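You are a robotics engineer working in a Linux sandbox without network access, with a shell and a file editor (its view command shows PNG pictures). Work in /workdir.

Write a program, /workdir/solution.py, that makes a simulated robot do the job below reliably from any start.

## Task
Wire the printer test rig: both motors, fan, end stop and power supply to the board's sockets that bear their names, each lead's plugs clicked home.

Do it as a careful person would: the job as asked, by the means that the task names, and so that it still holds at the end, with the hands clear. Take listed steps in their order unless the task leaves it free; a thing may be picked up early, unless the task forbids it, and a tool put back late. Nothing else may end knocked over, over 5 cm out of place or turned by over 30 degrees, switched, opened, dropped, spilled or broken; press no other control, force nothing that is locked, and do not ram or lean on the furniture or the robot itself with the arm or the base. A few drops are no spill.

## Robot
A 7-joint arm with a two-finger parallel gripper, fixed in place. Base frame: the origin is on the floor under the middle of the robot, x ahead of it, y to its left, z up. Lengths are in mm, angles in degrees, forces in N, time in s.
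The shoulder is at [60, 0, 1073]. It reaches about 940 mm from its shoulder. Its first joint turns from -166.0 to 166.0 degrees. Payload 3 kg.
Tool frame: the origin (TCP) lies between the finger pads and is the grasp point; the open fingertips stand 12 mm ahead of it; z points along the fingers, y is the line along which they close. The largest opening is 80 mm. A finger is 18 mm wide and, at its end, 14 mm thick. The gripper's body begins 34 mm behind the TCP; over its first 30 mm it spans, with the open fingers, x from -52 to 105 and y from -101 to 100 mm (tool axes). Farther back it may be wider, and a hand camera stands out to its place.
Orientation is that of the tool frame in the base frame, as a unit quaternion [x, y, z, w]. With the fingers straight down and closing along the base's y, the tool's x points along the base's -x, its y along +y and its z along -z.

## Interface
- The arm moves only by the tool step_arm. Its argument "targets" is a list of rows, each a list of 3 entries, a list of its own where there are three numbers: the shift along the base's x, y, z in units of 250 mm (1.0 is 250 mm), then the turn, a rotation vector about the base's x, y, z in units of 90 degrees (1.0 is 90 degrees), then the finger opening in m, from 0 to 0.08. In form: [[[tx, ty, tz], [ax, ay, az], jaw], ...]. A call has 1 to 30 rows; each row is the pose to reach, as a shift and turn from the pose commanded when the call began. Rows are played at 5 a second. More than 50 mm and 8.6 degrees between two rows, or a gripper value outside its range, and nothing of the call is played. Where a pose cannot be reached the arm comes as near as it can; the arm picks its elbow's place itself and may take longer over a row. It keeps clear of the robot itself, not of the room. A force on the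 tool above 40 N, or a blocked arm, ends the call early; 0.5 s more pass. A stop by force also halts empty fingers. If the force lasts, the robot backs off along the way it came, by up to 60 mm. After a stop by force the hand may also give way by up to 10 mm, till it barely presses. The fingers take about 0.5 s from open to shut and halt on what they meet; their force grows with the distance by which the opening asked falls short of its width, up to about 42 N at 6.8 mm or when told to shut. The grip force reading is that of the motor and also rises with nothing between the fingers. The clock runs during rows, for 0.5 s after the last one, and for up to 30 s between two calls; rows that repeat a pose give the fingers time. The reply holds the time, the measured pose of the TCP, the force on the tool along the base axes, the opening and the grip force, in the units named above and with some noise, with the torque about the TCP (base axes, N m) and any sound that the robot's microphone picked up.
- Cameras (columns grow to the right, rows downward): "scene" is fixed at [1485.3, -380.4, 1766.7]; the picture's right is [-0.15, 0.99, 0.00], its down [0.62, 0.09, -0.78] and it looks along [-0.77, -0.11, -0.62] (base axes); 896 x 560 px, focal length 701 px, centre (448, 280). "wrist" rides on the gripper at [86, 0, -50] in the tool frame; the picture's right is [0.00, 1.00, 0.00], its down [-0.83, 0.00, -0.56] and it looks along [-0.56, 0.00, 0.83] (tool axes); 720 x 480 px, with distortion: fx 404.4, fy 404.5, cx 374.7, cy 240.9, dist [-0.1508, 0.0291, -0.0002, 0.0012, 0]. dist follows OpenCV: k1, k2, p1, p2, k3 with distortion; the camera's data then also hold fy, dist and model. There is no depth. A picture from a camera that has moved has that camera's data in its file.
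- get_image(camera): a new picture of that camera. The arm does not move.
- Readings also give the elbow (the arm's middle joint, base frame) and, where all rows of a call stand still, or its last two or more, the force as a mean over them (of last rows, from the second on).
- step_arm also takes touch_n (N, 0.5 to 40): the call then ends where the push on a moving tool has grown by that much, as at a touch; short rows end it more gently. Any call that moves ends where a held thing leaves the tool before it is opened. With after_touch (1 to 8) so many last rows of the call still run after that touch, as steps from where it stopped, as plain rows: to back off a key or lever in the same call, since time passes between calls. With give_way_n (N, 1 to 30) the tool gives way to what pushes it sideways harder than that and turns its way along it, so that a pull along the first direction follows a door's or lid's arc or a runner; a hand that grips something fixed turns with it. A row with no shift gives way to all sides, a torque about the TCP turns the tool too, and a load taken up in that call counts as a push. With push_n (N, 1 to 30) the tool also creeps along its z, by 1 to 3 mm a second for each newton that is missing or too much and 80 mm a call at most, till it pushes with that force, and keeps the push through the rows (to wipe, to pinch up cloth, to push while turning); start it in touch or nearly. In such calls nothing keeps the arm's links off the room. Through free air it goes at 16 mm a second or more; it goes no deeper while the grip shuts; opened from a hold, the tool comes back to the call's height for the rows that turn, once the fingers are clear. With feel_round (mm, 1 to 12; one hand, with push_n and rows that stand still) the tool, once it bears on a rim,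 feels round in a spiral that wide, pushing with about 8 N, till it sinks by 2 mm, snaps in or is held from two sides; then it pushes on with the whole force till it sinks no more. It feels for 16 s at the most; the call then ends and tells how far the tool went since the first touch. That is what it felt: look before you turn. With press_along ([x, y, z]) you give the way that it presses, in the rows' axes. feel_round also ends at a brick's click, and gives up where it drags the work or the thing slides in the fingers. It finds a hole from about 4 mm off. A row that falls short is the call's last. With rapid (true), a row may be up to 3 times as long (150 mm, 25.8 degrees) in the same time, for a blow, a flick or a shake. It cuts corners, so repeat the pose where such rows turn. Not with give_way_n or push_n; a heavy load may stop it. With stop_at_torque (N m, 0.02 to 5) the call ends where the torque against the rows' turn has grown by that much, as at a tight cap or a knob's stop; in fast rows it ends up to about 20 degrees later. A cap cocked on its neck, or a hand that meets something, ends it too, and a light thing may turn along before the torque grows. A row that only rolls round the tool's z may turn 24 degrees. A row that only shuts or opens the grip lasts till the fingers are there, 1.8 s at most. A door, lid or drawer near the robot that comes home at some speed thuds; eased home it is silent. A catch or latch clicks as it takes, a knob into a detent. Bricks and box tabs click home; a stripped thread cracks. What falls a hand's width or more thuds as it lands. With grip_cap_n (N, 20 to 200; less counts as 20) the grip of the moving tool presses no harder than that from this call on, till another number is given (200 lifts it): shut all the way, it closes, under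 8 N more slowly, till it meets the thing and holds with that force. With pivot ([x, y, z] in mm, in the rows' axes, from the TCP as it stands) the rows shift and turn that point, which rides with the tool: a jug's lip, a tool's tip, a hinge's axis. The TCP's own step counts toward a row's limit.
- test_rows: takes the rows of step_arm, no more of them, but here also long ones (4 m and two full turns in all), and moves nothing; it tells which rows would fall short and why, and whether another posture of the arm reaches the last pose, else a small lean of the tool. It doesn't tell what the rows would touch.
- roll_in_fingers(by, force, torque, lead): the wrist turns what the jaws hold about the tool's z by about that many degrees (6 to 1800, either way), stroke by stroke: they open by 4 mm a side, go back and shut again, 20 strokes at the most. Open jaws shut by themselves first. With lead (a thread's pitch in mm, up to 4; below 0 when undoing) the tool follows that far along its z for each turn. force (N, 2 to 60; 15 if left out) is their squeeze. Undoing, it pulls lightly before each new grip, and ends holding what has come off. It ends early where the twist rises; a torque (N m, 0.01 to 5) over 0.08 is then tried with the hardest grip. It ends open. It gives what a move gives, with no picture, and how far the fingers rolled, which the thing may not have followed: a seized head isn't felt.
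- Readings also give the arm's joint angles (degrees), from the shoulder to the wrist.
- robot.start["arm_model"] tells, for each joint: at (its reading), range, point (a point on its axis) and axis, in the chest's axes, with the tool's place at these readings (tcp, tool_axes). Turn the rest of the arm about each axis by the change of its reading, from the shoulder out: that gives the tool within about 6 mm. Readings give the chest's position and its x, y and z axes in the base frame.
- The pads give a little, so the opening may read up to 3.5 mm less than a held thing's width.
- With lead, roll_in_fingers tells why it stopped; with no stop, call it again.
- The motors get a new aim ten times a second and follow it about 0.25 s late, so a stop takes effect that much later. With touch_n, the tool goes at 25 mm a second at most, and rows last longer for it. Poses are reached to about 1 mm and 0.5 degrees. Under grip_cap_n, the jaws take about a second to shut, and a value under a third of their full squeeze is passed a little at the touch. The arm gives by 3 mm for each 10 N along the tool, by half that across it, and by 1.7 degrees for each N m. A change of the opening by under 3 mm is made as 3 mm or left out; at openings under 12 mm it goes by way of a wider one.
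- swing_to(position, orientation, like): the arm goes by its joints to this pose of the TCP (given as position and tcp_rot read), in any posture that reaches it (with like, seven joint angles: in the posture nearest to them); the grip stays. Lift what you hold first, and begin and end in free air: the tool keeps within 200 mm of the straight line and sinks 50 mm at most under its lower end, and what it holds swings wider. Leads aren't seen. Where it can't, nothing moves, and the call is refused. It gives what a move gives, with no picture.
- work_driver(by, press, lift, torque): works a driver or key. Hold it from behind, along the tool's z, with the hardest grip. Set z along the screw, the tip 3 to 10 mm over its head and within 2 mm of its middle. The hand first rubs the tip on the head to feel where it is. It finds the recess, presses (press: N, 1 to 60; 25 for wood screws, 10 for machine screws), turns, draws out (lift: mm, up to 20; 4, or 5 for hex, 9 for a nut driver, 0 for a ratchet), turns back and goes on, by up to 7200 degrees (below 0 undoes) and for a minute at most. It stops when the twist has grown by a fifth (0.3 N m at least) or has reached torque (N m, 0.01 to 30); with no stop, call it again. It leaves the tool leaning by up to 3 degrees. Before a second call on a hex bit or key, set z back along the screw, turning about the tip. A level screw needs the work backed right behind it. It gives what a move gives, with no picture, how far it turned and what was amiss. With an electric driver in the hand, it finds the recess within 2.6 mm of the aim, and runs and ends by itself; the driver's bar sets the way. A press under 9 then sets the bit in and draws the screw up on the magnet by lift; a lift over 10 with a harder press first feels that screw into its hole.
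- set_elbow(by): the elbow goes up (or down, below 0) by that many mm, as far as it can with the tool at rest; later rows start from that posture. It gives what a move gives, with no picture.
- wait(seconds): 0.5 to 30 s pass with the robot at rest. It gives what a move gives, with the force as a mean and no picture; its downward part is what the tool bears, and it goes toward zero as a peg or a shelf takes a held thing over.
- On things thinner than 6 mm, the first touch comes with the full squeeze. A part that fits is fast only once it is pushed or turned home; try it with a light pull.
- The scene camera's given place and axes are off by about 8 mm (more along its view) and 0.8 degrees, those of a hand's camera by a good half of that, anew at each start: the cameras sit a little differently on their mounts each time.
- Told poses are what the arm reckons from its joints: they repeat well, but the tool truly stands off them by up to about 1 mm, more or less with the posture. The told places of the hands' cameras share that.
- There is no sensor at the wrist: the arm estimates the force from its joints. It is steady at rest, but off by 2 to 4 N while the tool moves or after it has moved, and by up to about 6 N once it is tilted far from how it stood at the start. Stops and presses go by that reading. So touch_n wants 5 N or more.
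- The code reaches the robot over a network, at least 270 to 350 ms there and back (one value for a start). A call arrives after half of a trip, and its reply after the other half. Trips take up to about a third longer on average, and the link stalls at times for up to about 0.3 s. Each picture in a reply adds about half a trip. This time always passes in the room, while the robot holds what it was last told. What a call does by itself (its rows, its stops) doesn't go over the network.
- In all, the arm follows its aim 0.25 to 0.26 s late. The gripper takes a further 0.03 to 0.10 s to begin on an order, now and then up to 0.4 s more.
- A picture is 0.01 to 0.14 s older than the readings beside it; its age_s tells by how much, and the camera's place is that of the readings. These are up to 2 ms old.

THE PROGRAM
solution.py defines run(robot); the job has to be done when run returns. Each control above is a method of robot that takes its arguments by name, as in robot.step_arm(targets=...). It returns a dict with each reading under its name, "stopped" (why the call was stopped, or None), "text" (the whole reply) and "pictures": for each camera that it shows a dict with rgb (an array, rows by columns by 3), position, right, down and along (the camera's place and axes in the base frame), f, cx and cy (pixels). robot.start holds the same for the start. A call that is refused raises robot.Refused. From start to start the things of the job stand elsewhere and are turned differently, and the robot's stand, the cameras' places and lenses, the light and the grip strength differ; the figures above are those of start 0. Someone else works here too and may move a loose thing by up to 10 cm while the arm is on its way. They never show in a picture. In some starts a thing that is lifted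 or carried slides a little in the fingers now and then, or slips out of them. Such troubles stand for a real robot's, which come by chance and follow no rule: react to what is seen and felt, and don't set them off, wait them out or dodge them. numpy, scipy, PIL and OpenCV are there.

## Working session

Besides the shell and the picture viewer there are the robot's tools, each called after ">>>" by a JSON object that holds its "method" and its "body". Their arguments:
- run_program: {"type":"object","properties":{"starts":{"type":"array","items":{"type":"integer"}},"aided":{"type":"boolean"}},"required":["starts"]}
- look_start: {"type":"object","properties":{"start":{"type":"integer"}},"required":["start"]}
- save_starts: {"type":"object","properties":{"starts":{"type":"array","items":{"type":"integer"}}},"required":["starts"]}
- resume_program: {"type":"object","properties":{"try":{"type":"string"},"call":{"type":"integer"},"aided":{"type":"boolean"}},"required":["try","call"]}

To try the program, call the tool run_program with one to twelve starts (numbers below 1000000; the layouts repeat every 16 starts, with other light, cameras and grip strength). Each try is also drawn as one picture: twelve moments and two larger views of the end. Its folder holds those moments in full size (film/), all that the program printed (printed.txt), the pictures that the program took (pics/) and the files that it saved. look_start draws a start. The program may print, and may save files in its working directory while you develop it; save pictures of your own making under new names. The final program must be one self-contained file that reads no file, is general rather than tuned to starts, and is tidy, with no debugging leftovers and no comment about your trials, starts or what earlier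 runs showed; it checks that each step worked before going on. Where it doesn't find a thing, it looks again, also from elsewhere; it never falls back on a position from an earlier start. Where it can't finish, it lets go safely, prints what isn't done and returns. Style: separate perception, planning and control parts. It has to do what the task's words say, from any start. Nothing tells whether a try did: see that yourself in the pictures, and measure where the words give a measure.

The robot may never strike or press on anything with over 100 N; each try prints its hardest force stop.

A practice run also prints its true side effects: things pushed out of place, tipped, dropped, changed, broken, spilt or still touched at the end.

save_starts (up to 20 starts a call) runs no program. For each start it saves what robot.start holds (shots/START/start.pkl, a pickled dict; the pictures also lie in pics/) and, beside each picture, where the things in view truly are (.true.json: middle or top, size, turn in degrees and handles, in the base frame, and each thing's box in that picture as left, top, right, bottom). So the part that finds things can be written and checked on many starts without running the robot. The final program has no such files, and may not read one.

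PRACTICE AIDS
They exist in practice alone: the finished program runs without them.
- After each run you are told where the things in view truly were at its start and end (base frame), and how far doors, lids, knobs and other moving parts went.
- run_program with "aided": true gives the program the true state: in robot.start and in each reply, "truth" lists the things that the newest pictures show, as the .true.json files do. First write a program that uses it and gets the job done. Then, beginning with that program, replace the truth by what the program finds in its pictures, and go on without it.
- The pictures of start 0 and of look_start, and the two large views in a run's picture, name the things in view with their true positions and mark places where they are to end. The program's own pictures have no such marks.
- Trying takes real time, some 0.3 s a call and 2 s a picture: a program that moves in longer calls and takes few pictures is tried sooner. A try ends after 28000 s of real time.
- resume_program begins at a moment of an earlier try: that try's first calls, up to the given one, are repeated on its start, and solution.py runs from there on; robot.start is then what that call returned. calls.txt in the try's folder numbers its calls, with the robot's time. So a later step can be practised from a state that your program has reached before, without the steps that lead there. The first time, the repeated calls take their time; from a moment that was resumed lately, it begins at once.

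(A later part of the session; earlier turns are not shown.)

```bash
cd /workdir && wc -l src/*.py dev/*.py && cat src/a_model.py
```

```text
   180 src/a_model.py
   204 src/b1_percept.py
   215 src/b2_plugs.py
    88 src/b3_held.py
   292 src/c_plan.py
    87 src/d_ctrl.py
   370 src/e_job.py
    31 dev/ba.py
    63 dev/base.py
    25 dev/e1.py
    39 dev/geo.py
    93 dev/hook.py
    24 dev/lib.py
    20 dev/m1.py
    18 dev/m2.py
    24 dev/m3.py
    21 dev/m4.py
    16 dev/m5.py
    24 dev/m6.py
    16 dev/sh.py
    21 dev/sheet.py
    12 dev/t1.py
     7 dev/t2.py
    14 dev/t3.py
    18 dev/t4.py
    25 dev/t5.py
     6 dev/t6.py
    69 dev/x1.py
    25 dev/x2.py
    25 dev/x3.py
  2072 total
"""Wire the printer test rig: five leads, each from a socket of the board to the part of that name.

The plugs lie flat and the sockets face up.  So each plug is picked from above, stood up between the
finger pads by drawing its nose along an upright face of the rig, measured in the hand and pushed home.

Lengths are in mm and angles in degrees.  Once the rig is found, everything is in the rig's frame: the
origin on the bench under the board's middle socket, x towards the motors, y along the row, z up.
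"""
import itertools
import re
from collections import Counter, namedtuple

import cv2
import numpy as np
from scipy.optimize import least_squares
from scipy.spatial.transform import Rotation

# ======================================================================================================
# Geometry
# ======================================================================================================

X, Y, Z = np.eye(3)
norm = np.linalg.norm


def turn(axis, degrees):
    return Rotation.from_rotvec(np.asarray(axis, float) * degrees, degrees=True).as_matrix()


def turn_vector(matrix):
    return Rotation.from_matrix(matrix).as_rotvec(degrees=True)


def heading(v):
    return np.degrees(np.arctan2(v[1], v[0]))


def wrap(angle, middle=0.0):
    return (angle - middle + 180) % 360 - 180 + middle


class Pose:
    """A rigid placement: turn R, then shift p."""

    def __init__(self, R=np.eye(3), p=(0, 0, 0)):
        self.R, self.p = np.asarray(R, float), np.asarray(p, float)

    @staticmethod
    def of(six):
        return Pose(turn(six[3:6], 1), six[:3])

    def __call__(self, points):
        return np.asarray(points, float) @ self.R.T + self.p

    def __matmul__(self, other):
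        return Pose(self.R @ other.R, self(other.p))

    def __add__(self, shift):
        return Pose(self.R, self.p + shift)

    @property
    def inv(self):
        return Pose(self.R.T, -self.R.T @ self.p)


DOWN = np.diag([-1.0, 1.0, -1.0])


def hand_turn(yaw, lean=0.0, roll=0.0):
    """Fingers down; a positive lean tips the hand over to its camera's side."""
    return turn(Z, yaw) @ turn(Y, -lean) @ turn(X, roll) @ DOWN


def hand_angles(R):
    yaw, pitch, roll = Rotation.from_matrix(R @ DOWN).as_euler('ZYX', degrees=True)
    return np.array([yaw, -pitch, roll])


def box(x0, x1, y0, y1, z0, z1):
    return np.array([[x0, y0, z0], [x1, y1, z1]], float)


def corners(block):
    return np.array(list(itertools.product(*block.T)))


def skin(block, step):
    """Points all over the surface of a box."""
    axes = [np.linspace(lo, hi, int(np.ceil((hi - lo) / step)) + 1) for lo, hi in block.T]
    grid = np.stack(np.meshgrid(*axes), -1).reshape(-1, 3)
    return grid[((grid == block[0]) | (grid == block[1])).any(1)]


def box_distance(points, block):
    """Signed distance of points from a box."""
    d = np.maximum(block[0] - points, points - block[1])
    return norm(np.maximum(d, 0), axis=-1) + np.minimum(d.max(-1), 0)


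# ======================================================================================================
# What the things are like
# ======================================================================================================

Socket = namedtuple('Socket', 'top height mouth colour')
Lead = namedtuple('Lead', 'name colour nose board device')

SOCKETS = {
    'board X MOTOR': Socket((0, -66, 25.2), 10.6, (6, 14), 'white'),
    'board END STOP': Socket((0, -33, 25.2), 10.6, (7, 10), 'white'),
    'board FAN': Socket((0, 0, 25.2), 10.6, (6, 7), 'red'),
    'board Y MOTOR': Socket((0, 33, 25.2), 10.6, (6, 14), 'white'),
    'board POWER': Socket((0, 66, 25.2), 10.6, (8, 12), 'yellow'),
    'END STOP': Socket((-0.8, -128, 24), 13, (7, 10), 'white'),
    'FAN': Socket((63.2, -104, 24), 15, (6, 7), 'red'),
    'Y MOTOR': Socket((83, -38, 60), 9, (6, 14), 'white'),
    'X MOTOR': Socket((83, 42, 60), 9, (6, 14), 'white'),
    'POWER SUPPLY': Socket((19.2, 133, 50), 9, (8, 12), 'yellow'),
}
LEADS = [
    Lead('fan lead', 'red', (6, 5), 'board FAN', 'FAN'),
    Lead('Y motor lead', 'green', (13, 5), 'board Y MOTOR', 'Y MOTOR'),
    Lead('power lead', 'yellow', (11, 7), 'board POWER', 'POWER SUPPLY'),
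    Lead('X motor lead', 'blue', (13, 5), 'board X MOTOR', 'X MOTOR'),
    Lead('end stop lead', 'white', (9, 6), 'board END STOP', 'END STOP'),
]
CORD_LENGTH = 240

PARTS = {
    'plate': box(-37.5, 132.5, -170, 170, 0, 9),
    'board': box(-35, 40, -85, 85, 0, 14.6),
    'heat sinks': box(22, 36, -76, 76, 0, 22),
    'switch board': box(-10, 10, -161, -110, 0, 11),
    'switch': box(-7, 12, -161, -146, 0, 19),
    'fan': box(79, 120, -146, -105, 0, 19),
    'right motor': box(72, 117, -59, -17, 0, 51),
    'left motor': box(72, 117, 21, 63, 0, 51),
    'supply': box(-5, 123, 102, 164, 0, 41),
}
PARTS.update({name: box(s.top[0] - 8, s.top[0] + 8, s.top[1] - 9.5, s.top[1] + 9.5, 0, s.top[2])
              for name, s in SOCKETS.items()})
LABELS = [box(-27, -14, -157, -101, 0, 9.2), box(-27, -14, 102, 164, 0, 9.2), box(55, 69, -150, -117, 0, 9.2),
          box(54, 68, -67, -9, 0, 9.2), box(54, 68, 13, 71, 0, 9.2), box(-32, -10, -80, 82, 0, 14.8)]
BENCH = box(-2000, 2000, -2000, 2000, -100, 0)
BEHIND_RIG = [box(175, 500, -200, 420, 0, 40), box(175, 500, -25, 75, 0, 100)]

# A plug's frame: the origin in the body's front face, x across its width, z along the nose.
PLUG_BODY = box(-8, 8, -5.5, 5.5, -20, 0)
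PLUG_RELIEF = box(-3, 3, -3, 3, -26, -20)
PLUG_MIDDLE = np.array([0, 0, -10.0])
NOSE_LENGTH = 7


def nose_box(lead):
    w, t = lead.nose
    return box(-w / 2, w / 2, -t / 2, t / 2, 0, NOSE_LENGTH)


def seated(socket, flip=1):
    """The pose of a plug that is home in that socket."""
    return Pose(np.array([[0, flip, 0], [flip, 0, 0], [0, 0, -1]]), SOCKETS[socket].top)


# The arm's links: their lengths between the joints and the angles that their offsets make.
UPPER_ARM, FOREARM = (326.6, 14.6), (392.8, 12.1)
WRIST_OFFSET, HAND_LENGTH = 88, 207

# The hand, in the tool frame.
PAD = box(-9, 9, 0, 14, -11, 12)
HAND_BLOCKS = [box(-19, 19, -101, 101, -100, -35), box(-52, -19, -18, 18, -88, -50),
               box(-45, 48, -45, 45, -200, -110)]
CAMERA_OUTLINE = np.array([[103, -56], [115, -76], [94, -90], [30, -103], [77, -71], [103, -56]], float)
CAMERA_AT, CAMERA_ALONG = np.array([86, 0, -50.0]), np.array([-0.56, 0, 0.83])


def finger_blocks(opening):
    blocks = []
    for block in (PAD, box(-9, 9, 0, 20, -18, -11), box(-10, 10, 0, 26, -35, -18)):
        near = block + [0, opening / 2, 0]
        blocks += [near, np.sort(near * [1, -1, 1], axis=0)]
    return blocks
```

```bash
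cd /workdir && cat src/e_job.py
```

```text
class Setback(Exception):
    """A step didn't work; the job may go on with another try."""


class OutOfReach(Setback):
    """A plug can't be had where it lies."""


# Level places within a cord's length of each socket of the board, where the lead's other plug can wait.
PARKING = {
    'board FAN': [(75, 140, 41), (90, 150, 41), (60, 150, 41)],
    'board Y MOTOR': [(80, 145, 41), (95, 155, 41), (60, 155, 41)],
    'board POWER': [(40, 245, 0), (80, 235, 0), (0, 245, 0)],
    'board X MOTOR': [(40, -245, 0), (80, -235, 0), (0, -245, 0)],
    'board END STOP': [(30, -225, 0), (60, -220, 0), (-10, -225, 0)],
}
SEARCH = [(40, 300, 0), (40, -330, 0), (40, 0, 20), (40, -480, 0), (40, 450, 0), (140, 260, 0), (140, -300, 0)]
ABOVE_CORDS = 200                               # the fingertips pass over the wired leads from this height on
HANGING = 205                                   # how far a lead hangs down from the hand
TRIES = 12


class Job:
    def __init__(self, robot):
        self.arm = Arm(robot)
        self.shoulder = np.add(robot.start['chest position'], robot.start['arm_model']['point'][1])
        self.plan = Planner(self.shoulder)
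        self.mount, self.gains = Pose(), np.ones(3)
        self.lead = LEADS[0]                    # the lead that is being wired
        self.held = None                        # the pose of its plug in the tool frame
        self.place = SEARCH[0]                  # where the next plug is looked for first
        self.parkings = Counter()
        self.pops = 0                           # the plugs that were heard coming out and are accounted for

    @property
    def tether(self):
        return self.plan.tether(self.lead)

    def points(self, opening=0.0):
        """The hand and the plug in it."""
        hand = hand_points(max(self.arm.width, opening))
        return hand if self.held is None else np.concatenate([hand, self.held(plug_points(self.lead))])

    # ---- moving

    def go(self, *waypoints, mm=45.0, **options):
        poses, last = [], self.arm.aim
        for pose in waypoints:
            if norm(pose.p - last.p) + norm(pose.R - last.R) > 0.01:
                poses += self.plan.between(last, pose, mm)
            last = pose
        return self.arm.follow(poses, **options)

    def move(self, *waypoints, **options):
        if not self.go(*waypoints, **options):
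            raise Setback(self.arm.hitch)

    def swing(self, pose):
        """Turns the hand on the spot in free air, and unwinds the arm if it needs that."""
        arm = self.arm
        if norm(turn_vector(pose.R @ arm.aim.R.T)) > 0.5 or arm.wound_up:
            if not arm.swing(pose, self.plan.posture(pose)[0]):
                self.move(pose)

    def travel(self, goal, least=0.0, via=(), **options):
        """Goes there over whatever stands between, or by the waypoints given; no lower than least on the way."""
        arm, plan = self.arm, self.plan
        points = self.points(options.get('jaw', 0))
        if not via and norm(goal.p - arm.aim.p) + norm(turn_vector(goal.R @ arm.aim.R.T)) < 50:
            self.move(*plan.way(arm.aim, goal, points, least), **options)
            return
        self.swing(plan.eased(arm.aim))
        self.move(*map(plan.eased, [*via, goal] if via else plan.way(arm.aim, plan.eased(goal), points, least)), **options)
        self.swing(goal)

    def carry(self, goal):
        """Takes the held plug there; a cord that is fast is led so that it doesn't wind round the fingers."""
        start, tether, via = self.arm.aim, self.tether, []
        if tether is not None and norm((goal.p - start.p)[:2]) + norm(turn_vector(goal.R @ start.R.T)) > 50:
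            yaw = hand_angles(goal.R)[0]
            over = Pose(hand_turn(yaw), tether + turn(Z, yaw) @ [-50, 0, 145])
            via = [start + Z * max(0, 105 - start.p[2]), over, goal + Z * max(0, 125 - goal.p[2])]
        self.travel(goal, via=via, mm=30)

    def carry_hanging(self, goal, spot):
        """Lifts the whole lead by the held plug, sets its other plug down at the spot and goes on to the goal."""
        start = self.arm.aim
        back = (goal.p - spot) * [1, 1, 0]
        low = Pose(goal.R, spot + back / norm(back) * 20 + Z * HANGING)
        crossing = self.plan.plugged and start.p[1] * low.p[1] < 0
        up, over = (Pose(pose.R, [*pose.p[:2], HANGING + (ABOVE_CORDS - 20 if crossing else 100)]) for pose in (start, low))
        self.travel(self.plan.eased(over), via=[up], mm=35, rest=5)
        way = goal.p - low.p
        arc = [low + way * [np.sin(a), np.sin(a), 1 - np.cos(a)] for a in np.linspace(0, np.pi / 2, 14, endpoint=False)]
        self.travel(goal, via=arc, mm=25)

    # ---- looking

    def view(self):
        arm = self.arm
        return View(arm.picture(), arm.frame, self.mount, self.gains, (arm.pose, arm.width))

    def look(self, target, distance=260, yaw=0):
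        """Three views of a place, side by side."""
        middle = self.plan.view(target, distance, yaw)
        side = middle.R[:, 1] * 75 * (np.sign(middle.R[:, 1] @ (self.arm.aim.p - middle.p)) or 1)
        views, least = [], ABOVE_CORDS
        for pose in (middle + side, middle, middle + -side):
            self.travel(self.plan.eased(pose), least, jaw=80)
            views.append(self.view())
            least = pose.p[2]
        return views

    def work_in(self, frame):
        self.arm.work_in(frame)
        self.plan.shoulder = frame.inv(self.shoulder)

    def find_rig(self):
        arm = self.arm
        lookouts = [Pose(hand_turn(yaw), turn(Z, yaw) @ [reach, 0, BENCH_HEIGHT + 370])
                    for reach in (520, 420) for yaw in (0, -35, 35, -70, 70)]
        for lookout in [None] + lookouts:
            if lookout:
                self.move(lookout)
            guess = spot_rig(View(arm.picture() if lookout else arm.robot.start['pictures']['wrist']))
            if guess is None:
                continue
            self.work_in(rig_pose(*guess))
            pictures = []
            for yaw, lean, y in ((-55, 0, -20), (0, -22, 0), (55, 0, 20), (0, 15, 50), (0, 15, -50)):
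                self.travel(self.plan.view((35, y, 30), 270, yaw, lean), jaw=80, rest=1)
                pictures.append(arm.picture())
            survey = survey_rig(pictures, guess)
            if survey:
                frame, self.mount, self.gains = survey
                self.work_in(frame)
                return
            self.work_in(Pose())
        raise Setback('the rig was not found')

    def find_loose(self):
        """The views that show loose plugs of the lead, and those plugs."""
        tether = self.tether
        places = [self.place] + (SEARCH if tether is None else [tether * [1, 1, 0] + X * 30])
        for place in places:
            if tether is not None and norm((place - tether)[:2]) > CORD_LENGTH:
                continue
            views = self.look(place)
            plugs = find_plugs(views, self.lead, self.plan.plugged)
            if plugs:
                self.place = plugs[0].pose(PLUG_MIDDLE)
                return views, [sighting.pose for sighting in plugs]
        raise OutOfReach('no loose plug was found')

    def measure(self, doubt):
        """Looks how the plug sits between the pads."""
        arm = self.arm
        if not arm.grips:
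            raise Setback('the plug is not in the hand')
        view = self.view()
        seen = find_held(view, arm.pose, self.lead, self.held, arm.width, doubt)
        self.held = seen.pose
        return view

    # ---- one plug

    def pick(self, socket):
        """Picks a loose plug of the lead for that socket."""
        plan, lead = self.plan, self.lead
        views, plugs = self.find_loose()
        side = np.sign(PARKING[lead.board][0][1])
        options = [(plan.grasp(plug, leads_near(views, plug), socket), plug) for plug in plugs]
        options = [(grasp.cost + side * plug.p[1] / 12, grasp, plug) for grasp, plug in options
                   if grasp and (self.tether is None or grasp.cost < HOPELESS)]
        if not options:
            raise OutOfReach('no plug can be gripped where it lies')
        _, grasp, plug = min(options, key=lambda option: option[0])
        self.travel(grasp.pose + grasp.approach * -APPROACH, self.arm.aim.p[2], jaw=50)
        seen = refine_plug(views + [self.view()], lead, plug)
        if seen.score < 0.5:
            raise Setback('the plug has moved')
        grasp = plan.grasp_with(seen.pose, grasp.pose.R, grasp.width, grasp.opening) or grasp
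        self.move(grasp.pose + grasp.approach * -20, mm=15, jaw=grasp.opening)
        self.take(grasp.pose, grasp.width, grasp.held)
        self.move(self.arm.aim + Z * 30, mm=15)
        self.measure(2.0)

    def take(self, pose, width, held):
        """Feels its way to the pose and shuts the fingers lightly on a plug of that width."""
        arm = self.arm
        if not self.go(pose, mm=5, touch_n=8) and norm(arm.pose.p - pose.p) > 4.5:
            raise Setback('something is in the way of the fingers')
        arm.follow([], jaw=width - 2.2, rest=2)
        if not arm.grips or abs(arm.width - width + 0.5) > 1.5:
            raise Setback('the fingers did not close squarely on the plug')
        self.held = arm.pose.inv @ pose @ held

    def stand_up(self, socket):
        """Turns the plug between the pads till it points nearly along the fingers."""
        arm, tether = self.arm, self.tether
        near = arm.aim.p if tether is None else SOCKETS[socket].top
        plans = self.plan.stand_up_plans(self.lead, self.held, near, tether)
        if not plans:
            raise Setback('the plug can not be stood up as it is held')
        _, wall, poses, stood = plans[0]
        above = poses[0] + Z * 20
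        if tether is None and norm((above.p - arm.aim.p)[:2]) > 220:
            self.carry_hanging(above, np.array([30, np.sign(wall.point[1]) * 250, 0]))
        self.carry(above)
        if not self.go(poses[0], mm=5, touch_n=8) and norm(arm.pose.p - poses[0].p) > 2:
            raise Setback('something is in the way of the plug')
        self.move(*poses[1:-1])
        self.move(poses[-1], poses[-1] + Z * 20, mm=10)
        self.held = stood
        self.measure(1.5)

    def home(self, socket):
        """The hand's pose with the held plug home in the socket."""
        homes = self.plan.insertions(self.held, socket, self.tether)
        if not homes or pad_patch(self.held)[1] < 50:
            raise Setback('the plug can not go in as it is held')
        return homes[0]

    def insert(self, socket):
        arm = self.arm
        above = self.home(socket) + Z * 20
        arm.follow([], jaw=0)
        if self.tether is None:
            spots = PARKING[socket]
            self.place = np.array(spots[self.parkings[socket] % len(spots)], float)
            self.parkings[socket] += 1
            self.carry_hanging(above, self.place)
        self.carry(above)
        mouth = find_mouth(self.measure(1.0), socket, Pose(), 3)
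        home = self.home(socket)
        if mouth is not None:
            home = home + Y * (mouth[1] - SOCKETS[socket].top[1])
        for shift in (0, 2.2, -2.2, 4.4, -4.4):
            if self.push(home + X * shift):
                self.plan.plugged.add(socket)
                self.release()
                return
            self.move(Pose(home.R, [*arm.aim.p[:2], home.p[2] + 9.5]), mm=5)
        raise Setback('the plug did not click home')

    def push(self, home):
        """Pushes the held plug in if its nose finds the mouth; tells whether it clicked home."""
        arm = self.arm
        snaps = arm.sounds['snap']
        self.move(home + Z * 9.5, mm=5)
        self.go(home + Z * 3, mm=2, rest=2)
        if arm.pose.p[2] - home.p[2] > 5.8 and arm.force[2] > 10:
            return False
        for _ in range(5):
            if arm.sounds['snap'] > snaps or arm.force[2] > 26:
                break
            self.go(arm.aim + Z * -np.clip((28 - arm.force[2]) / 4.5, 1, 5), mm=1.5, rest=2)
        return arm.sounds['snap'] > snaps

    def release(self, spare=4.5):
        """Lets go of the plug and draws the hand out along its fingers and up."""
        arm = self.arm
        arm.follow([Pose(arm.aim.R, arm.pose.p)])
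        arm.follow([], jaw=arm.width + spare, rest=1)
        self.held = None
        self.go(arm.aim + arm.aim.R[:, 2] * -25, mm=12)
        self.go(arm.aim + Z * 90, mm=30)

    def grip_seated(self, socket):
        """Takes hold of the plug in that socket."""
        self.plan.plugged.discard(socket)
        homes = self.plan.insertions(upright(), socket)
        self.plan.plugged.add(socket)
        if not homes:
            raise Setback('the plug can not be reached in its socket')
        self.travel(homes[0] + homes[0].R[:, 2] * -30, ABOVE_CORDS, jaw=22)
        self.take(homes[0], 16, upright())
        self.arm.follow([], jaw=0)

    def unplug(self, socket):
        self.grip_seated(socket)
        pops = self.arm.sounds['pop']
        self.plan.plugged.discard(socket)
        self.move(self.arm.aim + Z * 25, mm=5)
        self.pops += min(1, self.arm.sounds['pop'] - pops)
        self.measure(1.5)

    def put_down(self):
        """Lays the held plug down on a free, level place."""
        arm, plan = self.arm, self.plan
        if self.tether is None:
            side = np.sign(arm.aim.p[1] if abs(arm.aim.p[1]) > 180 else PARKING[self.lead.board][0][1])
            spot = np.array([30, side * 235, 0])
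        else:
            spot = np.array(PARKING[self.lead.board][0], float)
        pose = plan.lay_down(self.points(24), self.held, spot)
        if self.tether is None and abs(arm.aim.p[1]) < 180:
            self.carry_hanging(pose + Z * 30, spot + Y * side * 90)
        self.carry(pose + Z * 30)
        self.go(pose, mm=5, touch_n=8)
        self.place = spot
        self.release(8)

    def let_go(self):
        """Frees the hand after a setback."""
        arm = self.arm
        if arm.grips and self.held is not None:
            try:
                self.move(arm.aim + Z * 15, mm=8)
                self.put_down()
                return
            except Setback as setback:
                print(f'{self.lead.name}: while putting it down, {setback}')
        self.release(8 if arm.width > 8 else 20)

    # ---- the whole job

    def open_ends(self, lead):
        return [name for name in (lead.board, lead.device) if name not in self.plan.plugged]

    def connect(self):
        """Brings one more plug of the lead home; the board's end goes first."""
        lead = self.lead
        try:
            self.pick(self.open_ends(lead)[0])
        except OutOfReach as setback:
            if self.tether is None:
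                raise
            print(f'{lead.name}: {setback}, so it is laid anew')
            self.unplug(lead.board if lead.board in self.plan.plugged else lead.device)
        socket = self.open_ends(lead)[0]
        for _ in range(2):
            if stand_angle(self.held) > READY[1]:
                self.stand_up(socket)
        self.insert(socket)

    def wire(self, lead):
        self.lead = lead
        for _ in range(TRIES):
            if not self.open_ends(lead):
                return
            try:
                self.connect()
            except Setback as setback:
                print(f'{lead.name}: {setback}')
                self.let_go()
            if self.arm.sounds['pop'] > self.pops:
                self.check()

    def check(self):
        """Looks which plugs are in their sockets."""
        views = self.look((35, 0, 30), 290)
        for lead in LEADS:
            for socket in (lead.board, lead.device):
                if socket in self.plan.plugged and not is_seated(views, lead, socket):
                    print(f'{lead.name}: it has come out of {socket}')
                    self.plan.plugged.discard(socket)
        self.pops = self.arm.sounds['pop']


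def run(robot):
    job = Job(robot)
    job.find_rig()
    for _ in range(3):
        for lead in LEADS:
            job.wire(lead)
        job.check()
        if len(job.plan.plugged) == len(SOCKETS):
            break
```

```bash
cd /workdir && cat src/c_plan.py
```

```text
# ======================================================================================================
# Planning
# ======================================================================================================

Grasp = namedtuple('Grasp', 'pose approach opening width held cost')
Wall = namedtuple('Wall', 'point facing height')

STAND_ANGLE = 25                                # between the fingers and a plug that has been stood up
READY = (10, 36)                                # the range of that angle in which a plug can go in
STEEPEST = 100                                  # and the greatest from which it can be stood up
OVERSHOOT = 4                                   # makes up for the arm's give while it stands a plug up
BODY_MARGIN = 3
APPROACH = 45                                   # the length of the straight way in to a grasp
HOPELESS = 20                                   # the cost of a grasp that only serves to move a plug
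GRASP_ANGLES = np.array(list(itertools.product(range(0, 360, 10), (-30, -20, -10, 0, 8, 16, 24, 32), (-16, -8, 0, 8, 16))))
GRASP_TURNS = np.array([hand_turn(*angles) for angles in GRASP_ANGLES])


def hand_body_points():
    grow = np.array([[-BODY_MARGIN], [BODY_MARGIN]])
    rim = np.concatenate([np.linspace(a, b, 8) for a, b in zip(CAMERA_OUTLINE, CAMERA_OUTLINE[1:])])
    camera = [np.c_[rim[:, 0] + 1, np.full(len(rim), y), rim[:, 1] + BODY_MARGIN] for y in (-15, -5, 5, 15)]
    return np.concatenate([skin(b + grow, step) for b, step in zip(HAND_BLOCKS, (9, 10, 25))] + camera)


HAND_BODY = hand_body_points()


def hand_points(opening):
    return np.concatenate([skin(b, 4.6) for b in finger_blocks(opening)] + [HAND_BODY])


def plug_points(lead):
    return np.concatenate([skin(PLUG_BODY, 5), skin(nose_box(lead), 4)])


def stand_angle(held):
    """By how much the nose of a plug with that pose in the tool frame points off the fingers, camera-wards."""
    return np.degrees(np.arctan2(held.R[0, 2], held.R[2, 2]))


def is_ready(held):
    return READY[0] <= stand_angle(held) <= READY[1]


def upright(across=0):
    """The best pose in the tool frame for a plug that is held across its width (0) or its thickness (1)."""
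    R = turn(Y, STAND_ANGLE) @ turn(Z, 0 if across else 90)
    return Pose(R, [-1, 0, 8] - R @ PLUG_MIDDLE)


def winding(pose, tether):
    """How far a cord has to go round the fingers from the held plug to the place where it is fast."""
    return 0.0 if tether is None else wrap(heading(tether - pose.p) - hand_angles(pose.R)[0])


def pad_patch(plug):
    """Middle and area of the patch where the pads cover a plug with that pose in the tool frame."""
    x, z = np.meshgrid(np.arange(-8.5, 9), np.arange(-10.5, 12))
    patch = np.c_[x.ravel(), np.zeros(x.size), z.ravel()]
    patch = patch[box_distance(plug.inv(patch + [0, plug(PLUG_MIDDLE)[1], 0]), PLUG_BODY) <= 0]
    return (patch.mean(0) if len(patch) else np.zeros(3)), len(patch)


def swivel(held, degrees):
    """A held plug after a small turn by a push on its nose: it turns about a point behind the pads' patch."""
    R = turn(Y, degrees)
    centre = pad_patch(held)[0] - held.R[:, 2] * 2
    return Pose(R, centre - R @ centre) @ held


class Planner:
    """Knows what stands where and what the arm reaches; works out poses and ways for the hand."""

    def __init__(self, shoulder):
        self.shoulder = shoulder
        self.plugged = set()

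    # ---- room and reach

    def clearance(self, points):
        """The least distance from the points to the bench, the rig and the plugs that are in."""
        blocks = [BENCH, *PARTS.values(), *BEHIND_RIG]
        for name in self.plugged:
            blocks += [box(-5.5, 5.5, -8, 8, 0, 20) + SOCKETS[name].top, box(-3, 3, -3, 3, 20, 29) + SOCKETS[name].top]
        points = points[points[:, 2] < 130]
        if not len(points):
            return 30.0
        low, high = points.min(0) - 30, points.max(0) + 30
        near = [b for b in blocks if (b[0] < high).all() and (b[1] > low).all()]
        return min([30.0] + [box_distance(points[points[:, 2] < b[1, 2] + 30], b).min(initial=30) for b in near])

    def yaw_middle(self, p):
        """The hand's yaw at which its last joint is in the middle of its range."""
        return heading(p - self.shoulder) + 45

    def posture(self, pose):
        """About the joint angles for the pose, with the elbow up, and the distance from shoulder to wrist."""
        along = pose.R[:, 2]
        flange = pose.p - HAND_LENGTH * along - self.shoulder
        outward = flange - along * (flange @ along)
        wrist = flange - WRIST_OFFSET * outward / norm(outward)
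        stretch, azimuth = norm(wrist), heading(wrist)
        (a, bend_a), (b, bend_b), d = UPPER_ARM, FOREARM, np.clip(stretch, 100, 719)
        at_shoulder, at_wrist = np.degrees(np.arccos([(d * d + a * a - b * b) / (2 * d * a), (d * d + b * b - a * a) / (2 * d * b)]))
        rise = np.degrees(np.arcsin(wrist[2] / stretch))
        dip = np.degrees(np.arctan2(along @ turn(Z, azimuth) @ X, -along[2]))
        twist = wrap(azimuth - hand_angles(pose.R)[0], -45)
        return np.array([azimuth, 90 - rise - at_shoulder - bend_a, 0, at_shoulder + at_wrist + bend_a + bend_b, 0,
                         90 + rise - at_wrist - bend_b - dip, twist]), stretch

    def strain(self, pose):
        """Under 0 where the arm takes the pose with ease, over 1 where it can't."""
        joints, stretch = self.posture(pose)
        return max((stretch - 692) / 20, (250 - stretch) / 25, (-20 - joints[5]) / 10, (abs(joints[6] + 45) - 145) / 14)

    def eased(self, pose):
        """The pose, leaning as much more as the reach asks, or as much less as keeps the wrist bent.

        With a straight wrist the last joints wind up on long moves."""
        def unease(pose):
            return max(0.0, self.strain(pose)) + max(0.0, 15 - self.posture(pose)[0][5]) / 10

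        across = turn(Z, heading(pose.p - self.shoulder)) @ Y
        if not unease(pose):
            return pose
        return min((Pose(turn(across, -more) @ pose.R, pose.p) for more in sorted(range(-48, 41, 4), key=abs)), key=unease)

    def between(self, a, b, mm=45.0, degrees=8.0):
        """Poses from a (not included) to b, which keep the last joint within its range."""
        ends = [hand_angles(pose.R) for pose in (a, b)]
        for angles, pose in zip(ends, (a, b)):
            angles[0] = wrap(angles[0], self.yaw_middle(pose.p - HAND_LENGTH * pose.R[:, 2]))
        change = ends[1] - ends[0]
        swing = np.hypot(abs(change[0]) + abs(change[2]), change[1])
        n = max(1, int(np.ceil(max(norm(b.p - a.p) / mm, swing / degrees))))
        return [Pose(hand_turn(*(ends[0] + change * k / n)), a.p + (b.p - a.p) * k / n) for k in range(1, n + 1)]

    def way(self, start, goal, points, least=0.0, margin=8.0):
        """Waypoints up, across and down, no higher than it takes to keep the points clear."""
        for z in np.arange(max(least, min(start.p[2], goal.p[2])), 300, 10):
            a, b = (pose + Z * max(0, z - pose.p[2]) for pose in (start, goal))
            if all(self.clearance(pose(points)) >= margin for pose in self.between(a, b, 15, 10)):
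                return [a, b, goal]
        return [start, goal]

    def view(self, target, distance, yaw=0.0, lean=0.0):
        """The hand's pose that has the target in the middle of its picture; it leans as its reach asks."""
        turns = [hand_turn(yaw, lean + more) for more in sorted(range(-30, 41, 5), key=abs)]
        poses = [Pose(R, np.asarray(target, float) - R @ (CAMERA_AT + distance * CAMERA_ALONG)) for R in turns]
        return min(poses, key=lambda pose: max(0.0, self.strain(pose)))

    def tether(self, lead):
        """Where the lead's cord is fast, if one of its plugs is in."""
        for name in (lead.board, lead.device):
            if name in self.plugged:
                return seated(name)([0, 0, PLUG_RELIEF[0, 2]])
        return None

    # ---- picking

    def grasp(self, plug, others, socket):
        """The best way to pick that plug for that socket, with the points of other leads about, or None."""
        narrow = 2.0 if self.insertions(upright(1), socket) else HOPELESS
        choices = []
        for (_, lean, roll), R in zip(GRASP_ANGLES, turn(Z, heading(-plug.R[:, 2])) @ GRASP_TURNS):
            held = Pose(R.T @ plug.R)
            across = int(np.argmax(abs(held.R[1, :2])))
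            skew = np.degrees(np.arccos(min(1.0, abs(held.R[1, across]))))
            angle = stand_angle(held)
            if skew > 38 or abs(angle) > 125:
                continue
            work = 0.0 if is_ready(held) else 1.5 + max(0, angle - 90) / 5 if READY[1] < angle < STEEPEST else HOPELESS
            choices.append((work + (skew / 12) ** 2 + abs(lean) / 30 + abs(roll) / 10 + narrow * across, R, across, skew))
        best = None
        for cost, R, across, skew in sorted(choices, key=lambda choice: choice[0]):
            if best and cost >= best.cost:
                break
            width = 2 * PLUG_BODY[1, across]
            for spare, more in ((12, 0.0), (6, 1.0)):
                grasp = self.grasp_with(plug, R, width, width + spare + skew / 3, others)
                if grasp and (not best or cost + more + grasp.cost < best.cost):
                    best = grasp._replace(cost=cost + more + grasp.cost)
        return best

    def grasp_with(self, plug, R, width, opening, others=np.zeros((0, 3))):
        """The deepest grasp with the hand so turned; its cost is that of its flaws."""
        angle = stand_angle(Pose(R.T @ plug.R))
        sideways = R @ turn(Y, angle - 90 * np.sign(angle)) @ Z
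        pose = Pose(R, plug([0, 0, -13]) - R[:, 2] * 5)
        if self.strain(pose) > 1:
            return None
        hand = hand_points(opening)
        for _ in range(5):
            missing = 1.0 - self.clearance(pose(hand))
            if missing < 0.05:
                break
            pose = pose + R[:, 2] * -max(0.4, missing)
        held = self.squared(pose.inv @ plug)
        area = pad_patch(held)[1]
        if missing >= 0.05 or area < 80:
            return None
        for approach in (sideways, R[:, 2]):
            if min(self.clearance((pose + approach * -back)(hand)) for back in (8, 18, 30, APPROACH)) >= 0.9:
                between = box(-10, 10, -opening / 2 - 15, opening / 2 + 15, -25, 16)
                in_the_way = (box_distance(pose.inv(others), between) < 0).sum()
                cost = max(0, 140 - area) / 12 + 2 * max(0, self.strain(pose)) + min(8, np.sqrt(in_the_way))
                return Grasp(pose, approach, opening, width, held, cost)
        return None

    def lay_down(self, points, held, spot):
        """The hand's pose that has the held plug just over a spot, as near to lying as the arm's reach allows."""
        flat = float(np.clip(stand_angle(held) - 90, -30, 30))
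        poses = [Pose(hand_turn(0, lean), spot) for lean in np.arange(flat, 41, 5)]
        pose = min(poses, key=lambda pose: max(0.0, self.strain(pose))) + Z * 60
        for _ in range(8):
            pose = pose + Z * (1.5 - self.clearance(pose(points)))
        return pose

    @staticmethod
    def squared(held):
        """A plug's pose in the tool frame once the pads have closed on it."""
        across = int(np.argmax(abs(held.R[1, :2])))
        axis = held.R[:, across] * np.sign(held.R[1, across])
        R = Rotation.align_vectors([Y], [axis])[0].as_matrix() @ held.R
        return Pose(R, held(PLUG_MIDDLE) * [1, 0, 1] - R @ PLUG_MIDDLE)

    # ---- standing a plug up between the pads

    def walls(self):
        """Upright faces of the rig, each by a point of its top edge, the heading that it faces and its height."""
        for name, socket in SOCKETS.items():
            if name not in self.plugged:
                for facing, half in ((0, 8), (90, 9.5), (-90, 9.5)):
                    yield Wall(socket.top + turn(Z, facing) @ X * half, facing, socket.height)
        (_, y0, _), (x1, y1, z) = PARTS['supply']
        yield Wall(np.array([x1, y0 + 5, z]), 0, 30)
        yield Wall(np.array([x1 - 12, y1, z]), 90, 30)

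    def stand_up(self, lead, held, wall, lean, deepest):
        """Poses that hook the nose behind the wall and turn the plug about it; the first is clear of it."""
        out = turn(Z, wall.facing) @ X
        tips = corners(nose_box(lead))[1::2]
        tip = tips[np.argmax(held(tips) @ turn(Y, stand_angle(held)) @ X)]
        start, end = stand_angle(held), STAND_ANGLE - OVERSHOOT
        poses = []
        for angle in np.linspace(start, end, int(np.ceil((start - end) / 6)) + 1):
            R = hand_turn(wall.facing, min(lean, angle + 8))
            held = swivel(held, angle - stand_angle(held))
            depth = min(deepest, wall.height + 0.5 - np.ptp(held(tips) @ R[2]))
            pose = Pose(R, wall.point - Z * depth - R @ (held(tip) * [1, 0, 1]))
            if not poses:
                poses += [pose + out * 3, pose]
            poses.append(pose + out * -2.5)
        return poses + [poses[-1] + out * 5], swivel(held, OVERSHOOT)

    def stand_up_plans(self, lead, held, near, tether=None):
        """Ways to stand the plug up, the best first."""
        hand = hand_points(16)
        plans = []
        for wall in self.walls():
            if tether is not None and norm(wall.point - tether) > CORD_LENGTH - 55:
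                continue
            for lean, depth in itertools.product((36, 31, 42), (7.0, 5.5)):
                if stand_angle(held) - lean > 62:
                    continue
                poses, stood = self.stand_up(lead, held, wall, lean, depth)
                strain = max(self.strain(p) for p in poses[::3])
                if strain > 1 or min(self.clearance(p(hand)) for p in poses[::2] + [poses[0] + Z * 15]) < 0.8:
                    continue
                cost = norm((wall.point - near)[:2]) / 50 + abs(wall.facing) / 30 + abs(36 - lean) / 3 + 7 - depth
                cost += 3 * max(0, strain) + max(0, abs(winding(poses[-1], tether)) - 150) / 10
                plans.append((cost, wall, poses, stood))
                break
        return sorted(plans, key=lambda plan: plan[0])

    # ---- plugging in

    def insertions(self, held, socket, tether=None):
        """The hand's poses with the held plug home in the socket, the best first."""
        centred = held + Y * -held(PLUG_MIDDLE)[1]
        hand = hand_points(abs(held.R[1]) @ [16, 11, 0] + 3)
        found = []
        for flip in (1, -1):
            pose = seated(socket, flip) @ centred.inv
            room = min(self.clearance((pose + Z * up)(hand)) for up in (0, 15))
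            if room > 0 and self.strain(pose) <= 1:
                cost = max(0, self.strain(pose)) + abs(hand_angles(pose.R)[0]) / 30 + abs(winding(pose, tether)) / 90
                found.append((cost, seated(socket, flip) @ held.inv))
        return [pose for _, pose in sorted(found, key=lambda f: f[0])]
```

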